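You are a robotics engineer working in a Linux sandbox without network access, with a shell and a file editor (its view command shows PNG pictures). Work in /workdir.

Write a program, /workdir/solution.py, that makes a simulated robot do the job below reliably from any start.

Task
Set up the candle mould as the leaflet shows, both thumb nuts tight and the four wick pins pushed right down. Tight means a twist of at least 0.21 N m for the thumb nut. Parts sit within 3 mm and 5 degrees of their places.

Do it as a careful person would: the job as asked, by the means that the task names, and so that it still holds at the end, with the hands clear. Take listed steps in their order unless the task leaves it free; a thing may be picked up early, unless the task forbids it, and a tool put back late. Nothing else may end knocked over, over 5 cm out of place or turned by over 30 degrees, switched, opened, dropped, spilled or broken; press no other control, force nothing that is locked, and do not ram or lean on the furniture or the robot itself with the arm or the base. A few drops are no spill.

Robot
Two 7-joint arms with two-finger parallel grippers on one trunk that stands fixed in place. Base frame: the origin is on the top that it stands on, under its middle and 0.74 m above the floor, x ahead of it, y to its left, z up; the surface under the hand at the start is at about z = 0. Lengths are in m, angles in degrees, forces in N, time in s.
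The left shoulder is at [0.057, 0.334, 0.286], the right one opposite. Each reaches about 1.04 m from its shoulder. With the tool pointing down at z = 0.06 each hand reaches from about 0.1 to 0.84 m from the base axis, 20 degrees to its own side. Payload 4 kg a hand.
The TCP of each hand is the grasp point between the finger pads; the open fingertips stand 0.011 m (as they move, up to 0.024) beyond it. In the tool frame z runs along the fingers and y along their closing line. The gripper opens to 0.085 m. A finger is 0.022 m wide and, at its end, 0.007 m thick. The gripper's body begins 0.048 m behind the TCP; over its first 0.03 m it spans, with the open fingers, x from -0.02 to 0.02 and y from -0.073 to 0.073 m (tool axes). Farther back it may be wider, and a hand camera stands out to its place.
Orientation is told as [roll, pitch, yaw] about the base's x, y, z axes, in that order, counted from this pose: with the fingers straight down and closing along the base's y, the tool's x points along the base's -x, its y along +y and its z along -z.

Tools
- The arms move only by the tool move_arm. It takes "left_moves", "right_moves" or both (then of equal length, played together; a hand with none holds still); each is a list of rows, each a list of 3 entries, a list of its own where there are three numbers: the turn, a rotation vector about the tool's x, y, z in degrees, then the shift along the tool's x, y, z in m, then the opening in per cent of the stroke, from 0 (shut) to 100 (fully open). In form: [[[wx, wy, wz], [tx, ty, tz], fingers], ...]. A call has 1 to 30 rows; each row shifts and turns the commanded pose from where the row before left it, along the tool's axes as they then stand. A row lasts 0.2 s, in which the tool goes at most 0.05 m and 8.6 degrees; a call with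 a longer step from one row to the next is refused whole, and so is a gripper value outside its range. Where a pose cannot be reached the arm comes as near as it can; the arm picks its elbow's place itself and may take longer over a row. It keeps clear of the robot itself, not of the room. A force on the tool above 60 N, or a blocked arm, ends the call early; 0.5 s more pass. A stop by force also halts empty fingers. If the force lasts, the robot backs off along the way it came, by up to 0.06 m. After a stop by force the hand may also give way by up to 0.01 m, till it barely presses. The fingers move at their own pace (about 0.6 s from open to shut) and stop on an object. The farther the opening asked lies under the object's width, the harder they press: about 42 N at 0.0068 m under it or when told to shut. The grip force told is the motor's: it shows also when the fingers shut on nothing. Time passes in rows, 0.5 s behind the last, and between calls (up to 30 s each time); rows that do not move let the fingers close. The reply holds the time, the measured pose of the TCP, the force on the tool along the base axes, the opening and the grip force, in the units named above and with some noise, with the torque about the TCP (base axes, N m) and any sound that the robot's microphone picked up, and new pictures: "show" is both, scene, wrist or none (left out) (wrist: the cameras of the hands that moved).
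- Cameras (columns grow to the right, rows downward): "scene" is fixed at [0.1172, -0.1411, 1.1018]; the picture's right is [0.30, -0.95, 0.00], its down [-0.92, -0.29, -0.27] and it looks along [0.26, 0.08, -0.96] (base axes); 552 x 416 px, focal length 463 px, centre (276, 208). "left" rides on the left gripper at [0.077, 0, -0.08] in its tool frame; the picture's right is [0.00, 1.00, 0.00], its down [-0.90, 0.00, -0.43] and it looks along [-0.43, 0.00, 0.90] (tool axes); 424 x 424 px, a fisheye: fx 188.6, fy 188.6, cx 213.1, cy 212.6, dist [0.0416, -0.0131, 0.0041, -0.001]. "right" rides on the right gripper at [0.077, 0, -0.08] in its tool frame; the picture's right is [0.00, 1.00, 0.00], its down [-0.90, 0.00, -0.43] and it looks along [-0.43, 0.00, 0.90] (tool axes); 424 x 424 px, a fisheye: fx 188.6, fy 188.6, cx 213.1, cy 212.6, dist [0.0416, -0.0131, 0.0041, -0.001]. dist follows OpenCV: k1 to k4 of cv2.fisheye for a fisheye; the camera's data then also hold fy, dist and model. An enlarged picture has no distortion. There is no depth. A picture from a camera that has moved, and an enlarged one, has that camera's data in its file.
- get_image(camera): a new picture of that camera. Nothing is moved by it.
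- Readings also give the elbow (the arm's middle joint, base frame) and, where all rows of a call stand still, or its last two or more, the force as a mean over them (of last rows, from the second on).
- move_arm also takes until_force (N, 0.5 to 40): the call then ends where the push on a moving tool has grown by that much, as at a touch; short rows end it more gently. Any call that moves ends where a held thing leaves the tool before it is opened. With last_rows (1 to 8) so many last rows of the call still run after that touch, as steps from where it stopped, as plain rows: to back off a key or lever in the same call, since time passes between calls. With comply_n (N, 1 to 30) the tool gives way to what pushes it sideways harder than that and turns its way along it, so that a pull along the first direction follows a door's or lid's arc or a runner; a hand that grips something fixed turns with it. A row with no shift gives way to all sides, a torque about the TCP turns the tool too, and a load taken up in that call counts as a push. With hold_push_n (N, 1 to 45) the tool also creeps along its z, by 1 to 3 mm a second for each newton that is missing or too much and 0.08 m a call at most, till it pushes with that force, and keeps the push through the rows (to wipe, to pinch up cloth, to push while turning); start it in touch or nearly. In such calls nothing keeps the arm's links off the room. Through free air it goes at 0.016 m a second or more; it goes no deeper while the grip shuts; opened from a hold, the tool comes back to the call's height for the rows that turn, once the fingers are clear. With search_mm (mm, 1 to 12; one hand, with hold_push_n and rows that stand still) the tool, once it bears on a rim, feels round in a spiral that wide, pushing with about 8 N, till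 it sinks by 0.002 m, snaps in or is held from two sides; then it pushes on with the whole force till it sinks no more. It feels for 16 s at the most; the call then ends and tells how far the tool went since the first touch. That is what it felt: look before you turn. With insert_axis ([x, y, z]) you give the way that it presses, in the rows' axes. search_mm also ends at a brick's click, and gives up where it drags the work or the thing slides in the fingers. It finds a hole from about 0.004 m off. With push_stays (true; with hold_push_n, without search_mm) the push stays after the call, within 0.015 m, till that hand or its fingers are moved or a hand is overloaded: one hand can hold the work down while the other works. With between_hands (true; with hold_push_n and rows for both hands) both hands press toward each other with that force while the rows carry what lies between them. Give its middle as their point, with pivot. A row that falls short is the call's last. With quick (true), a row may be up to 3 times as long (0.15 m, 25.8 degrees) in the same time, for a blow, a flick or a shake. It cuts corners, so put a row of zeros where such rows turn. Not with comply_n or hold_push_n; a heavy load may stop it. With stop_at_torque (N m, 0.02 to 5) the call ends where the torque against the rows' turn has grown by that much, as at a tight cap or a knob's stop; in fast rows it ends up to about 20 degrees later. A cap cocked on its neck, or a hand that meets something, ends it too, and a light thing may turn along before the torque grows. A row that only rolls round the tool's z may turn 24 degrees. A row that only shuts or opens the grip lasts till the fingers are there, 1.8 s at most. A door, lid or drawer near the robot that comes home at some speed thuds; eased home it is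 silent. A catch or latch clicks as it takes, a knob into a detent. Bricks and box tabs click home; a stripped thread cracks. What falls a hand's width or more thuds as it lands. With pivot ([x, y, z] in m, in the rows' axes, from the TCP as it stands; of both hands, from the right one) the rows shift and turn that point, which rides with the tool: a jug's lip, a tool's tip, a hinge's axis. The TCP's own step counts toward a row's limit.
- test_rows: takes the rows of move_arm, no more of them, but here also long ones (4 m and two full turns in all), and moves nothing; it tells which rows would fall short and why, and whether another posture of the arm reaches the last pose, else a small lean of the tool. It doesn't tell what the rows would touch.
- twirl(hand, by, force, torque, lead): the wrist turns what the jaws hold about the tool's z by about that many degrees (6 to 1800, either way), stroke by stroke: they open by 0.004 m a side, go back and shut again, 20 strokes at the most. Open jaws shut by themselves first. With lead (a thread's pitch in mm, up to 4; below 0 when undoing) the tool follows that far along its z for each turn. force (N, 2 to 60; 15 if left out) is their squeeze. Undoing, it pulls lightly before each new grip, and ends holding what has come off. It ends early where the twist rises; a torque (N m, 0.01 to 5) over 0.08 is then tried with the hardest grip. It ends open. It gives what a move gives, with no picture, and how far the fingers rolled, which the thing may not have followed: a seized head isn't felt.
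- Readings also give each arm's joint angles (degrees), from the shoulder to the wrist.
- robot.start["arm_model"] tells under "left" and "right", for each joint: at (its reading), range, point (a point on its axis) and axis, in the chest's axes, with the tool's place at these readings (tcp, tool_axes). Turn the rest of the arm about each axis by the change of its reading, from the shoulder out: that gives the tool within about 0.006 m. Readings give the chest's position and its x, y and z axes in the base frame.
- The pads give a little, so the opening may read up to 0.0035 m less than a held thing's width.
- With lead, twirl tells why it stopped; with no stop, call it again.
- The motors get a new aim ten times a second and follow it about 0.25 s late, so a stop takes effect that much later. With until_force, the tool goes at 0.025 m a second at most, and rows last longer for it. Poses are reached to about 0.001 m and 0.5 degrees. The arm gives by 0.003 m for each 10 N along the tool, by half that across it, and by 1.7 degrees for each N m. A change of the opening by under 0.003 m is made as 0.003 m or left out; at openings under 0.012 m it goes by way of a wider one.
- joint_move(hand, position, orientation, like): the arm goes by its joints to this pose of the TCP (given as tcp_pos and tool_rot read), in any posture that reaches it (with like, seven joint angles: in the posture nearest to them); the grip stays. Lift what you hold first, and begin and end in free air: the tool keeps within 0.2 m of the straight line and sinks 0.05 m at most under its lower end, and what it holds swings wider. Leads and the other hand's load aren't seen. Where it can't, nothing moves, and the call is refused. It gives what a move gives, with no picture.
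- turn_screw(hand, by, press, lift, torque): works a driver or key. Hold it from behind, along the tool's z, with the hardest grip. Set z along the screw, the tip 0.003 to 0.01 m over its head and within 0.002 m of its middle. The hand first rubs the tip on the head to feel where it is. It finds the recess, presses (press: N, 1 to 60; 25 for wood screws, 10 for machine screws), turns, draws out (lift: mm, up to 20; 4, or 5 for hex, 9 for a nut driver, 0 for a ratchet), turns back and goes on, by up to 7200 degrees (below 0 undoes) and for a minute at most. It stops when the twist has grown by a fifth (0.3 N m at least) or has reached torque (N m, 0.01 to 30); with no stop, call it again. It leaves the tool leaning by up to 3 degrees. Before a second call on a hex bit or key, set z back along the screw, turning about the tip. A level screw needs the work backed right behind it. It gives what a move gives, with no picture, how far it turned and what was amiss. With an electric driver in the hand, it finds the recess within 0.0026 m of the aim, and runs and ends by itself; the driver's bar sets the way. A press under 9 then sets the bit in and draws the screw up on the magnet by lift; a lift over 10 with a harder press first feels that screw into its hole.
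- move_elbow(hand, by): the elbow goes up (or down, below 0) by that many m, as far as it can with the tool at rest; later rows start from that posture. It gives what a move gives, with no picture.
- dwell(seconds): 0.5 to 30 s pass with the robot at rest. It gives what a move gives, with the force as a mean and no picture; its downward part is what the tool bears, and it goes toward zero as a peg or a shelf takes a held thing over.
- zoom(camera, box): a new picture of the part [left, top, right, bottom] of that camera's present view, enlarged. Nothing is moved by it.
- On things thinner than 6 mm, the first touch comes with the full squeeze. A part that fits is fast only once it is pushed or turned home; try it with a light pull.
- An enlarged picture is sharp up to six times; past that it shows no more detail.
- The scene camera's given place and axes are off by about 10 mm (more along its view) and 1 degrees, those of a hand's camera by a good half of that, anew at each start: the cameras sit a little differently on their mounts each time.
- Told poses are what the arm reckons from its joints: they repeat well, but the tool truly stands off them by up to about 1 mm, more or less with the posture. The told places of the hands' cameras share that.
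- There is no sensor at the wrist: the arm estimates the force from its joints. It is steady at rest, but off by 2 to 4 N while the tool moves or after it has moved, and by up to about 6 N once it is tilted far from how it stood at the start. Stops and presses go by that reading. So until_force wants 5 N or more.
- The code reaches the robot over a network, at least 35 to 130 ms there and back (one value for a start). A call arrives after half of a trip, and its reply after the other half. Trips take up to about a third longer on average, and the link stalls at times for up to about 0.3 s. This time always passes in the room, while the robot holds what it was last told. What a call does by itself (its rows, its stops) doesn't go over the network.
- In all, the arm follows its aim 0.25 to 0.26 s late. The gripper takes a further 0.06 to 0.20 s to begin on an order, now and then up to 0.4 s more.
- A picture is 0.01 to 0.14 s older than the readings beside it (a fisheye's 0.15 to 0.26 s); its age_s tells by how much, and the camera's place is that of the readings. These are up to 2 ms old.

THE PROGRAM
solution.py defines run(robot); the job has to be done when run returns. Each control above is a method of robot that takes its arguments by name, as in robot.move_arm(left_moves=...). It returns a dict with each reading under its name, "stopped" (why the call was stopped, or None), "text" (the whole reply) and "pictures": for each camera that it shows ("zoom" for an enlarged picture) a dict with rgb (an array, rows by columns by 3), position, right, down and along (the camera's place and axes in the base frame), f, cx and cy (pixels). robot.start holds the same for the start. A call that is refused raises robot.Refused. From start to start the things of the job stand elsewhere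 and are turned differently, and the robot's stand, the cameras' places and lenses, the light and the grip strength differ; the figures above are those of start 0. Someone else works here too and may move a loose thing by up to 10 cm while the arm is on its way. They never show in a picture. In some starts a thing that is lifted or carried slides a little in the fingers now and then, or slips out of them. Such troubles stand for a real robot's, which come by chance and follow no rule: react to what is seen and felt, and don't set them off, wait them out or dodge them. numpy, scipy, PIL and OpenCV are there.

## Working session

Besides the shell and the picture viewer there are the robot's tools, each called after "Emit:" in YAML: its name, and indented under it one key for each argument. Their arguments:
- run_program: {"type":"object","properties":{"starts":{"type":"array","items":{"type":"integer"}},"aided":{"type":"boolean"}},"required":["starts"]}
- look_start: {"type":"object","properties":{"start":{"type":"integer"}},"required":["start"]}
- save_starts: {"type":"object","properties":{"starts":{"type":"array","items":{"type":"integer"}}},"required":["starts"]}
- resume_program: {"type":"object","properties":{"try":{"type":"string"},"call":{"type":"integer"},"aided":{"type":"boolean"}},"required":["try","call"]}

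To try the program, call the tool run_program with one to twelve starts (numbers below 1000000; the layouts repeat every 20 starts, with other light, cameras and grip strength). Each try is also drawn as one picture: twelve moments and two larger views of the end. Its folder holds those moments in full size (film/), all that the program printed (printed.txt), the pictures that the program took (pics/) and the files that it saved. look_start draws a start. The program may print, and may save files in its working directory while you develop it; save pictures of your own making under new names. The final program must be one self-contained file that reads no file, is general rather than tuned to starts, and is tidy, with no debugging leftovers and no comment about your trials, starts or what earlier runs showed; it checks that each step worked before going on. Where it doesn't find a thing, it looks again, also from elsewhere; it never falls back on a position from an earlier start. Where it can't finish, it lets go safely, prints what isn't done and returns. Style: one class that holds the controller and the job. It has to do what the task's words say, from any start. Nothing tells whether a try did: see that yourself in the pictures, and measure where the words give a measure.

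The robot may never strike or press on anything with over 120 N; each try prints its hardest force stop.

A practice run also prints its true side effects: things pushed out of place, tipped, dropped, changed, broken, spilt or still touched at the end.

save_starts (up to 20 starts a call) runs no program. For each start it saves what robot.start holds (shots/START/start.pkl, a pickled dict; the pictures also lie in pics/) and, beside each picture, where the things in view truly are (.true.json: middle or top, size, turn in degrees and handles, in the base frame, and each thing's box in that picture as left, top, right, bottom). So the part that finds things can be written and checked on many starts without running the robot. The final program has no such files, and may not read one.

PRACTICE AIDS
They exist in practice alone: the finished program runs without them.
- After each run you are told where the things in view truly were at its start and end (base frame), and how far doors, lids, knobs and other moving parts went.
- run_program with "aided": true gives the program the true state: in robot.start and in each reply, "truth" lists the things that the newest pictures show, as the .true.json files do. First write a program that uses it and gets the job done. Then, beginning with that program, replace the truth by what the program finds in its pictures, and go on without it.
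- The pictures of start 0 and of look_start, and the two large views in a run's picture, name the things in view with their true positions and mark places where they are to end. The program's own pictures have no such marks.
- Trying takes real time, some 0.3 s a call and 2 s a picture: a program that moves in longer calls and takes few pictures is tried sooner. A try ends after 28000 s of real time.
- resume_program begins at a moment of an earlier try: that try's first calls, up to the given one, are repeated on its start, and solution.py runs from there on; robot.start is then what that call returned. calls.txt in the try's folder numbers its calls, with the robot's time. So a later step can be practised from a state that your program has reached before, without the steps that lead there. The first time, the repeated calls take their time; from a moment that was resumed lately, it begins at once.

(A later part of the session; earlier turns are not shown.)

```bash
cd /workdir && cat src/d_job.py
```

```text
    def locate(self, arm, thing, span):
        """Measures a loose thing within span (mm) of where it was; tells whether it is there."""
        form, long = SHAPES[thing.kind], thing.kind in LONG
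        points, pivot = body_points(form, thing.pose), thing.pose if long else hub(thing)
        reach = 0.025 if is_racked(thing) else 0.2
        views = [self.zoom(arm, points[norm(points - pivot[:3, 3], axis=1) < reach], span * MM)]
        if long:
            views += [self.zoom(arm, apply(thing.pose, np.array([(0, 0, 0.01), (x, 0, 0.01)])), 0.03)
                      for x in (-0.12, 0.12)]
            sigmas, spans = (5, 5, 5, 3 if thing.kind == 'plate' else 0.5, 1, 3), (span, span, span, 0, 0, span / 5)
        else:
            sigmas = (5, 5, *np.minimum(leeway(thing), (1.5, 2, 2, 8)))
            spans = (span, span, 0, 0, 0, sigmas[5] / 2)
        with self.leaving_out([thing]):
            found = measure(views, [(form, inv(pivot) @ thing.pose)], pivot, sigmas, spans, self.scene())
        if found.match < 0.5 or found.count < 15:
            return False
        if is_racked(thing):
            thing.pose = shift(*found.pose[:2, 3], thing.pose[2, 3]) @ spin(heading(thing.pose))
        else:
            pose = found.pose @ inv(pivot) @ thing.pose
            thing.pose = pose if thing.kind == 'pin' else above_table(thing.kind, pose)
        return True

    def locate_base(self, arm, spots):
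        """Measures the mould, with closer looks at the spots (its own mm)."""
        screens = bodies(self.loose)
        if arm.held:
            screens.append((SHAPES[arm.held.kind], self.tool(arm) @ arm.held.in_hand))
        views = [self.zoom(arm, corners(SHAPES['base'], self.base), 0.005)]
        views += [self.zoom(arm, apply(self.base, np.array(spot) * MM), 0.035) for spot in spots]
        level = shift(*self.base[:2, 3]) @ spin(heading(self.base))
        found = max((measure(views, parts, level, (5, 5, 0.3, 0.002, 0.002, 2), spans, screens)
                     for parts in self.stages() for spans in ((7, 7, 0, 0, 0, 1.5), None)), key=lambda fitted: fitted.match)
        if found.match < 0.33 or found.count < 60:
            self.lost.append(('base', self.base))
            raise Trouble('the mould is not where it was')
        self.base = found.pose

    def look_in_hand(self, arm):
        """Measures how the held part sits between the fingers, searching ever wider if it has slid."""
        thing, tool = arm.held, self.tool(arm)
        form, pose = SHAPES[thing.kind], tool @ thing.in_hand
        points = body_points(form, pose)
        if thing.kind in LONG:
            points = points[apply(inv(tool), points)[:, 0] > -0.06]
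        views = [self.zoom(arm, points, 0.008)]
        pivot = tool @ shift(z=(fingertip(thing.width) - 8) * MM)
        sigmas, searches = (3, 0.3, 3, 0.5, 3, 0.4), (None, (3, 0, 4, 0, 3, 0), (8, 0, 14, 0, 14, 0))
        if thing.kind == 'pin':
            pivot, sigmas, searches = pose @ shift(z=PIN_HEAD), (0.1, 0.3, 3, 0.7, 0.01, 0.01), [(0, 0, 6, 1.5, 0, 0)]
        best = Bag(pose=pivot, match=0.35)
        for spans in searches:
            found = measure(views, [(form, inv(pivot) @ pose)], pivot, sigmas, spans, self.scene())
            if found.match > best.match + 0.1 and found.count > 25:
                best = found
            if best.match > 0.75:
                break
        thing.in_hand = inv(tool) @ best.pose @ inv(pivot) @ pose

    def look_at_tip(self, arm, pose):
        """Measures how a held pin has swung between the pads, from near this pose and against three backgrounds."""
        head, views = arm.held.in_hand @ shift(z=PIN_HEAD), []
        for side in (-0.01, 0.01, 0):
            self.move(arm, pose @ shift(y=side), step=0.02)
            views.append(self.zoom(arm, apply(self.tool(arm), arm.held.in_hand[:3, 3]), 0.042))
        arm.held.in_hand = head @ spin(0, pin_swing(views, head)) @ shift(z=-PIN_HEAD)

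    def inspect(self, arm, kind, seat):
        """The pose of a part that has been let go at its seat, though perhaps not yet right down."""
        form, proud = SHAPES[kind], PROUD.get(kind, 0)
        pose = shift(z=proud * MM) @ self.base @ seat
        points = body_points(form, pose)
        views = [self.zoom(arm, points[points[:, 2] > points[:, 2].max() - 0.03], 0.008 + proud * MM)]
        found = measure(views, [(form, np.eye(4))], pose, (1.5, 1.5, 1 + proud, 0.3, 0.3, 0.2),
                        (2, 2, 1.4 * proud, 0, 0, 0), self.scene())
        return found.pose if found.match > 0.5 else None

    # ------------------------------------------------------------ survey

    def chart(self, arm):
        tiles = [self.view(arm, [left, top, left + 140, top + 140]) for top in (25, 135) for left in (20, 142, 264)]
        limbs = []
        for other in self.arms:
            pose, points, _ = self.forward(other, self.joints(other))
            chain = [points[1] * (1, 1, 0), points[1], points[3], apply(pose, (0, 0, -WRIST))]
            chain += [pose[:3, 3]] * (other is not arm)
            limbs += [point for ends in zip(chain, chain[1:]) for point in np.linspace(*ends, 12)]
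        return make_chart(self.view(arm), tiles, limbs)

    def tour(self, charts, stations):
        """Adds a chart from high above each station, or from as near as the arm gets, and yields after each."""
        for side, ahead, left in stations:
            arm, wanted = self.arms[side < 0], at_height(self.bench @ shift(ahead, left), 0.42)
            way = self.home(arm)[:3, 3] - wanted[:3, 3]
            poses = (shift(*(way * part)) @ wanted @ spin(yaw * side) @ DOWN
                     for part, yaw in product(np.arange(0, 1, 0.1), (45, 90, 0, 135, -45)))
            pose = next((pose for pose in poses if self.posture(arm, pose) is not None), None)
            if pose is not None and not arm.held and all(apart(pose, chart.whole.tool) > 0.06 for chart in charts):
                with suppress(Trouble):
                    self.travel(arm, pose)
                    self.fingers(arm, 85)
                    charts.append(self.chart(arm))
                    yield

    @staticmethod
    def home(arm):
        return shift(0.25, 0.19 * arm.side, 0.42) @ spin(0, -10) @ DOWN

    def first_look(self):
        """Raises both hands, calibrates their cameras and finds how the bench lies before the robot."""
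        for arm in self.arms:
            self.move(arm, self.home(arm), rest=0)
        for arm in self.arms:
            for yaw in (0, 40, 80):
                self.swing(arm, self.home(arm) @ spin(-yaw * arm.side))
                if self.calibrate(arm):
                    break
        charts = [self.chart(arm) for arm in self.arms]
        for kind, behind in (('bar', 0.0), ('base', 0.1)):
            for thing in find_things(charts, kind, 1):
                self.bench = shift(*thing.pose[:2, 3]) @ spin(heading(thing.pose) % 180 - 90) @ shift(behind)
                self.wall = self.bench @ shift(x=0.17)
                return charts
        self.bench = shift(x=0.3)
        return charts

    def missing(self, kind):
        """How many parts of this kind are neither on the mould nor known to lie loose."""
        kinds = [other for other, _ in self.built] + [self.placed] + [thing.kind for thing in self.loose]
        return len(SEATS[kind].places) - kinds.count(kind)

    def survey(self):
        """Looks from one place after another till the mould and all its parts are found, and maps the rest."""
        charts = self.first_look()
        for _ in self.tour(charts, STATIONS):
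            if len(charts) > 3 and (self.base is not None or self.find_base(charts)):
                self.take_stock(charts)
                for kind in filter(self.missing, SEATS) if len(charts) > 4 else ():
                    if kind not in LONG and self.examine(kind, self.suspects(charts, kind, True)):
                        self.take_stock(charts)
                if not any(map(self.missing, SEATS)):
                    break
        if self.base is None:
            raise Trouble('the base is not to be seen')

    def find_base(self, charts):
        bases = find_things(charts, 'base', 1)
        if self.built:
            bases = [confirm(charts, Bag(kind='base', pose=pose, contrast=1), parts, ()) for parts in self.stages()
                     for pose in [self.base] + [base.pose @ spin(yaw) for base in bases for yaw in (0, 180)]]
            bases = [base for base in bases if base.match > 0.45]
        if bases:
            pose = max(bases, key=lambda base: base.match).pose
            self.base = pose @ spin(180 * (self.base is not None and pose[:3, 0] @ self.base[:3, 0] < 0))
        return bool(bases)

    def find_missing(self, charts, kind):
        built = [Bag(kind=other, pose=self.base @ seat_pose(other, place)) for other, place in self.built]
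        self.loose += find_things(charts, kind, self.missing(kind), [Bag(kind='base', pose=self.base)] + built + self.loose)

    def outlines(self):
        leaflet = [] if self.leaflet is None else [(LEAFLET, self.leaflet)]
        return [body_points(form, pose) for form, pose in self.scene() + leaflet] + self.stand()

    def take_stock(self, charts):
        """Finds the parts as they are laid out, the furniture, and what else stands on the table."""
        for kind in filter(self.missing, list(LOOKS)[1:]):
            self.find_missing(charts, kind)
        pins = [thing for thing in self.loose if thing.kind == 'pin']
        pins = [pin for pin in pins if in_rack(pin, pins)]
        if self.leaflet is None and len(pins) > 1:
            self.leaflet, self.wall = find_furniture(charts, pins)
            self.bench[:3, :3] = self.wall[:3, :3]
        self.rests = [thing.pose for thing in self.loose if thing.kind in LONG]
        self.clutter, self.table = clutter_heights(charts, self.outlines())
        for thing in [Bag(kind='base', pose=self.base)] + self.loose:
            radius, top = STANDS.get(thing.kind, (0.17 if thing.kind == 'base' else 0.05, 1))
            self.table |= around(thing.pose, radius)
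            np.minimum(self.clutter, top, out=self.clutter, where=around(thing.pose, radius))

    def suspects(self, charts, kind, anywhere):
        """Spots that may hold a missing part, told by its shape or colour or as new; as a rule on bare table only."""
        least = (0.33 if anywhere else 0.5) * LOOKS[kind].full
        spots = [thing.pose for thing in round_candidates(charts, kind) if thing.contrast > least]
        if kind != 'pin':
            blobs = (clutter_heights(charts, self.outlines())[0] > 0) & (widen(self.clutter, 6) == 0)
            spots += blob_places(charts, kind, blobs)
        elif self.built:
            bearing, shaft = np.maximum(self.height_map(), self.clutter) + 0.015, np.linspace((0, 0, -PIN_HEAD), 0, 40)
            spots = [head for head in fallen_pins(charts, self.outlines()) if not is_clear(bearing, apply(head, shaft))] + spots
        else:
            pins = [hub(thing) @ frame(self.bench[:3, :3]) for thing in self.loose if thing.kind == kind]
            spots = [pin @ shift(y=side * 0.039) for pin in pins for side in (-1, 1)] + spots
        bare = widen(np.uint8(self.table), -20)
        areas = [bare] + [widen(bare, 80) - bare] * anywhere
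        return [spot for area in areas for spot in spots if area[tuple(map_cells(spot[:3, 3]))]]

    def make_out(self, kind, spot, floor):
        """The part that is at this spot, or None; one that lies askew is looked at from three sides."""
        screens = [(form, pose) for form, pose in self.scene() if form is not SHAPES['base']]
        if lean(spot) > 1:
            views, thing = [], Bag(kind=kind, pose=spot @ shift(z=-PIN_HEAD), askew=True)
        else:
            views = [self.zoom(self.go_over(spot), spot[:3, 3], 0.07 if kind == 'tube' else 0.055)]
            thing = identify(views[0], kind, spot[:3, 3], floor, screens)
        if thing and thing.askew:
            points = body_points(SHAPES[kind], thing.pose)
            while len(views) < 3:
                views.append(self.zoom(self.go_over(shift(*points.mean(0)), views), points, 0.025))
            return thing if triangulate(views, thing, screens) else None
        return thing

    def examine(self, kind, spots):
        """Looks closely at a few of the spots for missing parts, and notes them however they lie."""
        heights, looks, before = self.height_map(), 0, len(self.loose)
        taken = [hub(Bag(kind=kind, pose=pose)) for form, pose in self.scene() if form is SHAPES[kind]]
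        for spot in spots:
            if looks == 3 or not self.missing(kind):
                break
            tried = taken + [old for other, old in self.looked_at if other == kind]
            buried = heights[tuple(map_cells(spot[:3, 3]))] > (0.18 if kind == 'pin' else 0.15)
            if buried or any(apart(spot, pose) < 0.016 for pose in tried):
                continue
            self.looked_at.append((kind, spot))
            with suppress(Trouble):
                thing = self.make_out(kind, spot, np.median(heights[around(spot, 0.012)]))
                looks += 1
                if thing and all(norm((hub(thing) - pose)[:3, 3]) > 0.011 for pose in taken):
                    self.loose.append(thing)
                    taken.append(hub(thing))
                    self.clutter[around(hub(thing), 0.025)] = 0
        return len(self.loose) > before

    def seek(self, kind, near):
        """Looks for the mould or for a missing part, first where it was last and then ever farther off."""
        charts, self.looked_at = [], []
        if kind not in (*LONG, 'base') and self.examine(kind, [near]):
            return
        stations = sorted(STATIONS, key=lambda station: apart(self.bench @ shift(*station[1:]), near))
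        stack = [body_points(form, self.base @ place) for form, place in self.assembly()[1:]]
        for _ in self.tour(charts, stations):
            if kind in LONG:
                charts[-1].seen &= past_outlines(charts[-1], stack)
            if len(charts) > 1:
                if kind in LONG:
                    self.find_missing(charts, kind)
                elif kind != 'base':
                    spots = self.suspects(charts[-6:], kind, len(charts) > 4)
                    self.examine(kind, sorted(spots, key=lambda spot: apart(spot, near) > 0.3))
                if self.find_base(charts) if kind == 'base' else not self.missing(kind):
                    return

    # ---------------------------------------------------------- planning

    def ladders(self, without=(), goal=None):
        """Maps of the obstacles, ever less grown, each with the cost of needing it."""
        with self.leaving_out(without):
            return [[(widen(heights, margin), cost) for margin, cost in margins]
                    for heights, margins in ((self.height_map(goal), MARGINS), (self.clutter, CLUTTER_MARGINS))]

    def reaches(self, kind, pose, grasp, hold, ladders, rolls):
< truncated lines 264-469 >
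...urn is_clear(self.height_map(), apply(self.holding(arm, pose), points[points[:, 2] < -0.06]))

    def offsets(self, arm, pose):
        """How far the held part's mouths are from where this pose would put them (mm)."""
        points = mouths(arm.held.kind)
        return (apply(self.tool(arm) @ arm.held.in_hand, points) - apply(pose, points)) / MM

    def release(self, arm):
        thing, arm.held = arm.held, None
        self.fingers(arm, thing.width + 2 * FINGER_ROOM - 2)

    def set_down(self, arm, spot, bare=False):
        """Puts the held part down in this pose, if asked only on bare table, and withdraws the hand."""
        thing, planned = arm.held, inv(arm.plan.grasp)
        tool = spot @ arm.plan.grasp
        self.travel(arm, self.hover(tool, tool[2, 3] - underside(thing.kind, spot)))
        self.look_in_hand(arm)
        if not self.has_room(arm, spot):
            thing.in_hand = shift(*hub(Bag(kind=thing.kind, pose=thing.in_hand))[:3, 3]) \
                @ inv(hub(Bag(kind=thing.kind, pose=planned))) @ planned
        self.feel(arm, self.holding(arm, spot, 8), step=0.01)
        if all(self.feel(arm, self.holding(arm, spot, -4), force, 0.003) > 9 for force in (6, 10)) and bare:
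            self.clutter[around(spot, 0.02)] = 0.02
            raise Trouble(f'the {thing.kind} meets something on the table')
        thing.pose = shift(*self.offsets(arm, spot).mean(0)[:2] * MM) @ spot
        thing.askew = thing.askew and underside(thing.kind, spot) > 0.002
        self.release(arm)
        self.loose.append(thing)
        self.rise(arm)

    def take(self, kind, seat):
        """Gets a part of this kind into a grip that can seat it; returns the arm that holds it."""
        arm = self.busy_arm()
        if arm:
            plan = arm.plan
            puts = self.reaches(kind, seat, plan.grasp, plan.hold, self.ladders(goal=seat), (0,)) * (plan.spot is None)
            plan.put = min((put for put in puts if put.arm is arm), key=lambda put: put.cost, default=None)
            if plan.put and plan.put.cost < 30:
                return arm
            self.put_back(arm)
        for _ in range(6):
            things = [thing for thing in self.loose if thing.kind == kind]
            if not things:
                self.lost.append((kind, self.base))
                raise Trouble(f'no {kind} is to be seen')
            on_mould = [thing for thing in things if overlaps(thing, Bag(kind='base', pose=self.base))]
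            plan = self.choose(on_mould[:1] or things, seat)
            self.carry_out(plan)
            if plan.spot is None:
                return plan.arm
        raise Trouble(f'the {kind} cannot be gripped for its seat')

    def drag(self, plan):
        """Slides the planned thing along the table; where that leaves it has to be seen."""
        arm, thing = plan.arm, plan.thing
        with self.trying(arm, plan.pick):
            self.fingers(arm, 0)
            self.travel(arm, self.hover(plan.pick.tool))
            point = inv(thing.pose) @ plan.pick.tool
            self.locate(arm, thing, 12)
            touch = frame(plan.pick.tool[:3, :3], (thing.pose @ point)[:3, 3])
            self.feel(arm, touch @ shift(z=-0.02), step=0.01)
            if self.feel(arm, touch @ shift(z=0.005), 6, 0.002) > 11:
                raise Trouble(f'the hand cannot get at the {thing.kind}')
            self.send(arm, [STILL] * 5, hold_push_n=DRAG_PUSH)
            self.move(arm, plan.slide @ self.tool(arm), 0.01, hold_push_n=DRAG_PUSH)
            thing.pose = plan.slide @ thing.pose
            self.lose(thing)

    def carry_out(self, plan):
        """Fetches the planned thing, and sets it down again if it is bound for the table."""
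        if plan.hold is None:
            self.drag(plan)
        self.fetch(plan)
        if plan.spot is not None:
            with self.trying(plan.arm, plan.put):
                self.set_down(plan.arm, plan.spot @ plan.put.turned, bare=True)

    def put_back(self, arm):
        self.set_down(arm, arm.held.pose @ arm.plan.turned)

    def look_ahead(self):
        """Moves parts to open places if the stack that is to grow on the base would shut them in."""
        for thing in [thing for thing in self.loose if thing.kind in ('plate', 'spacer', 'bar', 'nut')]:
            built, self.built = self.built, STEPS[:STEPS.index((thing.kind, SEATS[thing.kind].places[0]))]
            with self.leaving_out([other for other in self.loose if other.kind in dict(self.built)]):
                shut_in, self.built = not self.can_pick(thing, 9), built
            plan = shut_in and not self.busy_arm() and self.plan_by_table(thing, self.base @ seat_pose(thing.kind, 0))
            if plan:
                self.carry_out(plan)

    # ----------------------------------------------------------- fitting

    def aim(self, arm, seat):
        """Brings the held part over its seat and measures both."""
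        kind, entry, above = arm.held.kind, SEATS[arm.held.kind].entry, arm.plan.put.above
        if kind in LONG:
            poses = [shift(*(self.base[:3, 1] * side + (0, 0, 0.02))) @ above for side in (-0.1, 0.1)]
            heights, hand = widen(np.maximum(self.height_map(), self.clutter), 14), hand_points(self.width(arm))
            poses = [pose for pose in poses if self.posture(arm, pose) is not None and is_clear(heights, apply(pose, hand))]
            self.travel(arm, min(poses, key=lambda pose: apart(pose, self.tool(arm)), default=above))
            self.look_in_hand(arm)
            self.locate_base(arm, [(x, 0, 150) for x in RODS])
            self.move(arm, self.holding(arm, self.base @ seat, entry + 30))
        else:
            spots = [seat[:3, 3] / MM + (0, 0, entry)]
            self.travel(arm, above)
            self.look_in_hand(arm)
            self.locate_base(arm, spots)
            if self.offsets(arm, self.base @ seat)[0, 2] > entry + 60:
                self.feel(arm, self.holding(arm, self.base @ seat, entry + 30), step=0.01)
                self.locate_base(arm, spots)

    def line_up(self, arm, goal, height):
        """Holds the part just above its way in, as exactly as the arm can."""
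        if arm.held.kind == 'pin':
            self.look_at_tip(arm, self.holding(arm, goal, height + 42))
        if not self.has_room(arm, goal):
            raise Trouble(f'the {arm.held.kind} has turned too far in the fingers')
        self.feel(arm, self.holding(arm, goal, height + 5))
        self.look_in_hand(arm)
        for _ in range(4):
            self.feel(arm, self.holding(arm, goal, height))
            if norm(self.offsets(arm, goal)[:, :2], axis=1).max() < 0.5:
                return

    def engage(self, arm, seat):
        """Starts the held part on its seat, shifting it after each miss; returns the pose that let it in."""
        kind, goal = arm.held.kind, self.base @ seat
        entry, play, probe = SEATS[kind].entry, SEATS[kind].play, SEATS[kind].probe
        errors = np.random.default_rng().standard_t(5, (400, 3)) * SEATS[kind].scatter
        guesses = [goal @ shift(x * MM, y * MM) @ spin(yaw) for x, y, yaw in errors]
        places = np.array([apply(guess, mouths(kind))[:, :2] for guess in guesses])
        belief = np.ones(len(guesses))

        def chance(tried):
            return (1 + np.tanh((play - norm(places - tried, axis=2) / MM) / 0.6)) / 2

        for _ in range(9):
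            self.line_up(arm, goal, entry + 3)
            tried = chance(apply(self.tool(arm) @ arm.held.in_hand, mouths(kind))[:, :2])
            for force in (7,) if kind in LONG else (7, 11):
                if self.feel(arm, self.holding(arm, goal, entry - probe), force, 0.003) < 1.5:
                    break
            self.look_in_hand(arm)
            depths = entry - self.offsets(arm, goal)[:, 2]
            inside = depths > probe - 2.5
            if inside.all():
                return goal
            belief *= np.where(inside, tried, 1 - tried).prod(1) + 0.01
            goal = guesses[np.argmax([belief @ chance(place).prod(1) for place in places])]
            self.move(arm, shift(z=(depths.max() + 6) * MM) @ self.tool(arm), step=0.005, rest=0)
        raise Trouble(f'the {kind} does not go in')

    def lower(self, arm, goal, height):
        """Slides the engaged part down till it rests within height (mm) of the goal, working it if it sticks."""
        kind = arm.held.kind
        for attempt in range(4):
            if attempt > 1:
                path = [(0, 0, 0)] + [(np.cos(k) * attempt / 2, np.sin(k) * attempt / 2, -3) for k in range(8)] + [(0, 0, -3)]
                self.send(arm, [((0, 0, 0), way * MM @ self.tool(arm)[:3, :3]) for way in np.diff(path, axis=0)])
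            self.feel(arm, self.holding(arm, goal, -5), 12 if attempt else 7, 0.004)
            self.look_in_hand(arm)
            heights = self.offsets(arm, goal)[:, 2]
            if heights.max() < height:
                return
            if np.ptp(heights) > 5:
                self.feel(arm, self.holding(arm, goal, heights.max() + 2), 14)
        if self.feel(arm, self.holding(arm, goal, SEATS[kind].entry + 8), 14) > 5:
            self.release(arm)
        raise Trouble(f'the {kind} sticks above its seat')

    def twirl(self, arm, by, torque=NUT_TORQUES[0]):
        """Turns the nut between the fingers; tells whether it withstood the torque from the start."""
        reply = self.call('twirl', hand=arm.name, by=by, force=20, torque=torque, lead=np.sign(by) * THREAD_PITCH)
        arm.opening = self.width(arm)
        return 'torque asked' in reply['text'] and abs(reply['fingers rolled']) < 30

    def tighten(self, arm, seat):
        """Runs the nut that sits on its rod down till it is tight, backing it off if it binds on the way.

        If the fingers slide on a nut that is down, it has had all they can give: less is asked to prove that.
        """
        hold, tight, torques = GRIPS['nut'][0], False, list(NUT_TORQUES)
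        self.fingers(arm, hold.width + 2 * FINGER_ROOM + 2)
        for _ in range(12):
            pose = self.inspect(arm, 'nut', seat)
            if pose is None:
                break
            height = (inv(self.base @ seat) @ pose)[2, 3] / MM
            if tight and height < 2.5:
                return
            goal = shift(*pose[:3, 3]) @ spin(heading(self.tool(arm) @ DOWN)) @ grasp_pose('nut', hold, 0)
            if self.feel(arm, goal) > 3:
                break
            if tight:
                self.twirl(arm, -240)
            torque = torques.pop(0) if height < 1 and len(torques) > 1 else torques[0]
            tight = self.twirl(arm, float(np.clip(360 * (height + 2) / THREAD_PITCH, 360, 1800)), torque)
        raise Trouble('the nut does not get tight')

    def press(self, arm, seat):
        """Presses a pin that stands in the mould right down with the shut fingertips."""
        grasp = grasp_pose('pin', grip(0, SHAPES['pin'].size[2]), 0)
        touch = shift(*(self.base @ seat)[:3, 3]) @ spin(heading(self.tool(arm) @ DOWN)) @ grasp
        self.move(arm, shift(z=0.025) @ touch, step=0.01, rest=0)
        self.fingers(arm, 0)
        self.feel(arm, shift(z=-0.008) @ touch, 15, 0.002)
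        for _ in range(3):
            self.send(arm, [STILL] * 10, hold_push_n=PIN_PUSH)
            if abs(self.tool(arm)[2, 3] - touch[2, 3]) < 2 * MM:
                return
        raise Trouble('the pin does not go right down')

    def put_on(self, kind, seat):
        """Fetches a part and lets go of it on its seat; returns the arm that did."""
        arm = self.take(kind, shift(z=PROUD.get(kind, 0) * MM) @ self.base @ seat)
        seat = seat @ arm.plan.put.turned
        with self.trying(arm, arm.plan.put):
            self.aim(arm, seat)
            self.placed = kind
            goal = self.engage(arm, seat)
        self.lower(arm, self.base @ seat if kind == 'pin' else goal, {'nut': 8.5, 'pin': 12}.get(kind, 3))
        if kind == 'nut':
            arm.held = None
            self.twirl(arm, 360)
        else:
            self.release(arm)
        self.rise(arm)
        return arm

    def install(self, kind, place):
        """Fits one part of this kind at this place along the mould (mm), or finishes what a former try began."""
        seat, arm = seat_pose(kind, place), None
        if self.busy_arm() or not self.placed:
            self.placed = None
            arm = self.put_on(kind, seat)
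        if arm is None or lean(self.tool(arm) @ DOWN) > 25 or self.inspect(arm, kind, seat) is None:
            arm = self.go_over(self.base @ seat)
            self.locate_base(arm, [seat[:3, 3] / MM])
            if self.inspect(arm, kind, seat) is None:
                self.placed = None
                self.lost.append((kind, self.base @ seat))
                raise Trouble(f'the {kind} is not on its seat')
        if kind == 'nut':
            self.tighten(arm, seat)
        elif kind == 'pin':
            self.press(arm, seat)
        self.rise(arm)
        self.built.append((kind, place))
        self.placed = None

    # ----------------------------------------------------------- the job

    def persist(self, step, *arguments):
        """Does a step; after a mishap it lifts the hands, seeks what got lost and tries again."""
        for attempt in range(TRIES):
            try:
                for arm in self.arms * (attempt > 0):
                    self.rise(arm)
                while self.lost:
                    kind, near = self.lost.pop()
                    if kind == 'base' or self.missing(kind):
                        self.seek(kind, near)
                return step(*arguments)
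            except Trouble as trouble:
                last = trouble
        raise last

    def withdraw(self):
        """Puts back whatever a hand still holds, or else lowers it till it rests, and turns both arms aside."""
        for arm in self.arms:
            with suppress(Trouble):
                self.rise(arm)
                if arm.held:
                    self.put_back(arm)
            with suppress(Trouble):
                if arm.held:
                    self.feel(arm, at_height(self.tool(arm), 0), step=0.01)
                    self.release(arm)
                    self.rise(arm)
        for arm in self.arms:
            with suppress(Trouble):
                self.park(arm)

    def work(self):
        try:
            self.survey()
            for kind, place in STEPS:
                if (kind, place) == ('tube', CELLS[0]):
                    with suppress(Trouble):
                        self.persist(self.look_ahead)
                self.persist(self.install, kind, place)
        except Exception as trouble:
            left = [kind for kind, _ in STEPS[len(self.built):]]
            print(f'Stopped: {trouble}. Not done:', ', '.join(f'{left.count(kind)} x {kind}' for kind in dict.fromkeys(left)))
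        finally:
            self.withdraw()


def run(robot):
    MouldSetter(robot).work()
```

```bash
cd /workdir && sed -n 255,470p src/d_job.py
```

```text
    # ---------------------------------------------------------- planning

    def ladders(self, without=(), goal=None):
        """Maps of the obstacles, ever less grown, each with the cost of needing it."""
        with self.leaving_out(without):
            return [[(widen(heights, margin), cost) for margin, cost in margins]
                    for heights, margins in ((self.height_map(goal), MARGINS), (self.clutter, CLUTTER_MARGINS))]

    def reaches(self, kind, pose, grasp, hold, ladders, rolls):
        """The ways in which the arms can hold a part at this pose; each has a cost."""
        opened = np.vstack([hand_points(hold.width), hand_points(hold.width + 2 * FINGER_ROOM)])
        middle, ways = shift(z=SHAPES[kind].size[2] / 2 * MM), []
        for yaw, roll in product(range(0, 360, 180 if kind in LONG else 10), both_ways(rolls)):
            turned = spin(yaw) @ middle @ spin(0, 0, roll) @ inv(middle)
            tool = pose @ turned @ grasp
            if not all(is_clear(ladder[-1][0], apply(tool, opened[::9])) for ladder in ladders):
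                continue
            above = self.hover(tool, tool[2, 3] - underside(kind, pose))
            postures = [(arm, low, high) for arm in self.arms for low in [self.posture(arm, tool)] if low is not None
                        for high in [self.posture(arm, above)] if high is not None and abs(high - low).max() < 1.5]
            points = apply(tool, opened if postures else opened[:1])
            squeeze = sum(next((cost for grown, cost in ladder if is_clear(grown, points)), np.inf)
                          for ladder in ladders)
            for arm, low, high in postures if squeeze < np.inf else ():
                failures = sum(10 if norm(twist(inv(tool) @ tried)) < 0.4 else 3 for other, tried in self.failed
                               if arm is other and norm((tool - tried)[:3, 3]) < 0.03)
                ways.append(Bag(arm=arm, turned=turned, tool=tool, above=above, joints=high,
                                cost=squeeze + abs(roll) / 4 + failures + 2 * (abs(low[6]) > 2.6)))
        return ways

    def can_pick(self, thing, limit=np.inf):
        """Tells whether some grip gets at the thing for less than this cost."""
        ladders, kind = self.ladders([thing]), thing.kind
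        return any(way.cost < limit for ends in either_end(thing) for hold in GRIPS[kind]
                   for tilt in both_ways(hold.tilts) for way in
                   self.reaches(kind, thing.pose @ ends, grasp_pose(kind, hold, tilt), hold, ladders, hold.rolls))

    def plan(self, things, goal, seating):
        """The best way to bring one of the things to the goal pose, or None."""
        kind, best = things[0].kind, None
        around_goal = self.ladders(things * (len(things) == 1), goal)
        choices = [(thing, ends, ladders) for thing in things for ladders in [self.ladders([thing])]
                   for ends in either_end(thing)]
        holds = [(tilt, hold) for hold in GRIPS[kind] if hold.seats or not seating for tilt in both_ways(hold.tilts)]
        for tilt, hold in sorted(holds, key=lambda pair: abs(pair[0])):
            if best and best.cost < abs(tilt) / 5 + 2 * (tilt != best.tilt):
                continue
            grasp = grasp_pose(kind, hold, tilt)
            puts = self.reaches(kind, goal, grasp, hold, around_goal, (0,))
            for thing, ends, ladders in choices if puts else ():
                for pick in self.reaches(kind, thing.pose @ ends, grasp, hold, ladders, hold.rolls):
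                    arm = pick.arm
                    approach = abs(pick.joints - self.joints(arm)).max() / 3 + 0.7 * arm.parked
                    for put in (put for put in puts if put.arm is arm):
                        cost = abs(tilt) / 5 + pick.cost + put.cost + approach + abs(put.joints - pick.joints).max() / 3
                        cost += abs(put.joints[6]) * (kind == 'nut')
                        if best is None or cost < best.cost:
                            best = Bag(cost=cost, arm=arm, thing=thing, hold=hold, tilt=tilt, grasp=grasp, pick=pick,
                                       turned=ends @ pick.turned, put=put, spot=None if seating else goal)
        return best

    def open_spots(self, kind, rests, near, shun):
        """Well spread poses on open table for a part: first those nearest to the poses near, but not to the mast."""
        heights = widen(np.maximum(self.height_map(), self.clutter), 26 if kind in LONG else 45)
        for pose, size in [(self.base, (380, 200, 1)), *((pose, (250, 130, 1)) for pose in self.rests),
                           *((hub(thing), (260, 260, 1)) for thing in shun)]:
            raise_map(heights, corners(shape(size), pose), 1)
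        spots = [at_height(self.bench @ shift(x, y), 0) @ rest
                 for rest, x, y in product(rests, np.arange(-0.32, 0.1, 0.04), np.arange(-0.5, 0.5, 0.04))]
        spots = [spot for spot in spots for outline in [body_points(SHAPES[kind], spot)[::5]]
                 if outline[:, 0].min() > 0.1 and is_clear(heights, outline * (1, 1, 0))]
        chosen = []
        spots.sort(key=lambda spot: sum(apart(spot, pose) for pose in near) - 4 * min(norm(spot[:2, 3]), 0.24))
        for spot in spots:
            if all(apart(spot, other) > 0.07 or norm(twist(inv(spot) @ other)) > 1 for other in chosen):
                chosen.append(spot)
        return chosen[:70]

    def plan_by_table(self, thing, seat, shun=()):
        """A way to set the thing down where the next grip brings it on toward its seat, or None.

        A part that cannot be stood up in one go is laid on its side first.
        """
        kind, plans = thing.kind, []
        upright = [spin(yaw) for yaw in (90, 45, 135, 0)] if kind in LONG else [np.eye(4)]
        lying = [] if kind in LONG else [pose for pose in lying_poses(kind, 90) if lean(pose) < 100]
        for rests in [upright] * (kind != 'pin' and lean(thing.pose) < 135) + [lying]:
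            for tried, spot in enumerate(self.open_spots(kind, rests, (seat, thing.pose), shun)):
                seating = rests is upright or kind == 'pin'
                with self.leaving_out([thing]):
                    onward = self.plan([Bag(kind=kind, pose=spot)], seat if seating else shift(*spot[:2, 3]), seating)
                plan = onward and onward.pick.cost < 4 and self.plan([thing], spot, False)
                if plan:
                    plan.cost += onward.cost + 5
                    plans.append(plan)
                if len(plans) == 3 or plans and tried > 12:
                    break
            if plans:
                return min(plans, key=lambda plan: plan.cost)
        return None

    def plan_room(self, thing):
        """A way to move the loose neighbour that shuts the thing in, or None."""
        def distance(other):
            return norm((body_points(SHAPES[other.kind], other.pose) - hub(thing)[:3, 3])[:, :2], axis=1).min()

        for other in sorted((other for other in self.loose if other is not thing and other.kind != 'pin'), key=distance)[:3]:
            with self.leaving_out([other]):
                helps = self.can_pick(thing)
            plan = helps and self.plan_by_table(other, self.base @ seat_pose(other.kind, 0), [thing])
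            if plan:
                return plan
        return None

    def plan_drag(self, thing):
        """A way to slide a long thing lengthwise into the open under the shut fingertips, or None."""
        kind, (along, hold), ladders = thing.kind, DRAGS[thing.kind], self.ladders([thing])
        heights, hand = np.maximum(ladders[0][-1][0], ladders[1][-2][0]), hand_points(0)
        cores, part_cores = widen(heights, -6), widen(ladders[0][-1][0], -6) - 0.006
        outline = body_points(SHAPES[kind], thing.pose) + (0, 0, 0.003)
        flat = shift(*thing.pose[:2, 3]) @ spin(heading(thing.pose))
        # The hand sinks as the thing comes off what it leans on, or if it slides off the thing.
        sinking = np.outer(hand[:, 2] < -0.03, (0, 0, outline[:, 2].max()))
        picks = [pick for side, tilt in product((-1, 1), both_ways(hold.tilts)) for pick in self.reaches(
            'pin', thing.pose @ shift(side * along * MM), grasp_pose('pin', hold, tilt), hold, ladders, (0,))]
        for veer, length in product((0, 180, -15, 15, 165, 195), np.arange(0.08, 0.41, 0.04)) if picks else ():
            way = (flat @ spin(veer))[:3, 0]
            path = [shift(*way * part) for part in np.arange(0, length + MM, 0.01)]
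            front = outline[outline @ way > (outline @ way).max() - 0.04]
            with self.leaving_out([thing]):
                helps = all(is_clear(cores, apply(step, front)) and is_clear(part_cores, apply(step, outline))
                            for step in path) and self.can_pick(Bag(kind=kind, pose=path[-3] @ flat), 14)
            ranks = [(pick.cost + lean(inv(thing.pose) @ pick.tool @ DOWN) / 10 - 40 * pick.tool[:3, 3] @ way, pick)
                     for pick in picks * helps]
            for cost, pick in sorted(ranks, key=lambda pair: pair[0]):
                if all(self.posture(pick.arm, step @ pick.tool) is not None
                       and is_clear(heights, apply(step @ pick.tool, hand) - sinking) for step in path[::-2]):
                    return Bag(cost=cost, arm=pick.arm, thing=thing, hold=None, pick=pick, slide=path[-1])
        return None

    def choose(self, things, seat):
        """The best plan toward the seat: straight there, by way of the table, or by making room first."""
        plans = [self.plan(things, seat, True)]
        for thing in things:
            if not any(plan and plan.cost < 14 + 10 * (plan.spot is not None) for plan in plans):
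                plans.append(self.plan_by_table(thing, seat) if self.can_pick(thing) else None)
        for thing in things:
            if not any(plans):
                plans.append(self.plan_room(thing) or thing.kind in LONG and self.plan_drag(thing))
        if not any(plans):
            raise Trouble(f'no {things[0].kind} can be reached')
        return min(filter(None, plans), key=lambda plan: plan.cost)

    # ---------------------------------------------------------- handling

    def busy_arm(self):
        return next((arm for arm in self.arms if arm.held), None)

    @contextmanager
    def trying(self, arm, way):
        """Makes later plans shun this way of reaching unless what is done with it works."""
        self.failed.append((arm, way.tool))
        yield
        self.failed.pop()

    def lose(self, thing):
        """Gives up what is known of a loose thing, so that it is sought anew."""
        self.loose = [other for other in self.loose if other is not thing]
        self.lost.append((thing.kind, thing.pose @ shift(z=PIN_HEAD) if thing.kind == 'pin' else hub(thing)))
        raise Trouble(f'the {thing.kind} is not where it was')

    def close_in(self, plan):
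        """Brings the open fingers round the planned thing, measuring it on the way, and grips it."""
        arm, thing, hold = plan.arm, plan.thing, plan.hold
        tips = apply(plan.pick.tool, hand_points(hold.width))[:, 2].min()
        over = max(body_points(SHAPES[thing.kind], thing.pose)[:, 2].max() - tips, 0) + 0.014
        # From high up a finger may hide the thing: only the look from just above it has to succeed.
        self.locate(arm, thing, 12)
        goal = thing.pose @ plan.turned @ plan.grasp
        self.move(arm, at_height(goal, self.tool(arm)[2, 3]), rest=0)
        for _ in range(3):
            short = self.feel(arm, shift(z=over) @ goal, step=0.01)
            if not (self.locate(arm, thing, 5) or self.locate(arm, thing, 14)):
                self.lose(thing)
            before, goal = goal, thing.pose @ plan.turned @ plan.grasp
            if short > 3 or apart(goal, before) < 0.003:
                break
        if short > 3 or self.feel(arm, goal) > 3:
            raise Trouble(f'the hand cannot get at the {thing.kind}')
        self.fingers(arm, 0)
        if abs(self.width(arm) - hold.width) > min(4, hold.width - 0.8):
            self.fingers(arm, hold.width + 2 * FINGER_ROOM)
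            raise Trouble(f'the {thing.kind} is not gripped properly')

    def fetch(self, plan):
        """Picks the planned thing up."""
        arm, thing = plan.arm, plan.thing
        with self.trying(arm, plan.pick):
            self.fingers(arm, plan.hold.width + 2 * FINGER_ROOM)
            self.travel(arm, self.hover(plan.pick.tool))
            self.close_in(plan)
        thing.in_hand, thing.width = inv(plan.grasp), self.width(arm)
        thing.in_hand[::2, 3] = (inv(self.tool(arm)) @ thing.pose @ plan.turned)[::2, 3]
        self.loose = [other for other in self.loose if other is not thing]
        arm.held, arm.plan = thing, plan
        self.rise(arm)

    def holding(self, arm, pose, height=0.0):
        """The tool's pose that holds the part height (mm) above this pose."""
        return shift(z=height * MM) @ pose @ inv(arm.held.in_hand)

    def has_room(self, arm, pose):
        """Tells whether the hand's body stays clear while it holds its part in this pose."""
        points = hand_points(self.width(arm))
        return is_clear(self.height_map(), apply(self.holding(arm, pose), points[points[:, 2] < -0.06]))
```

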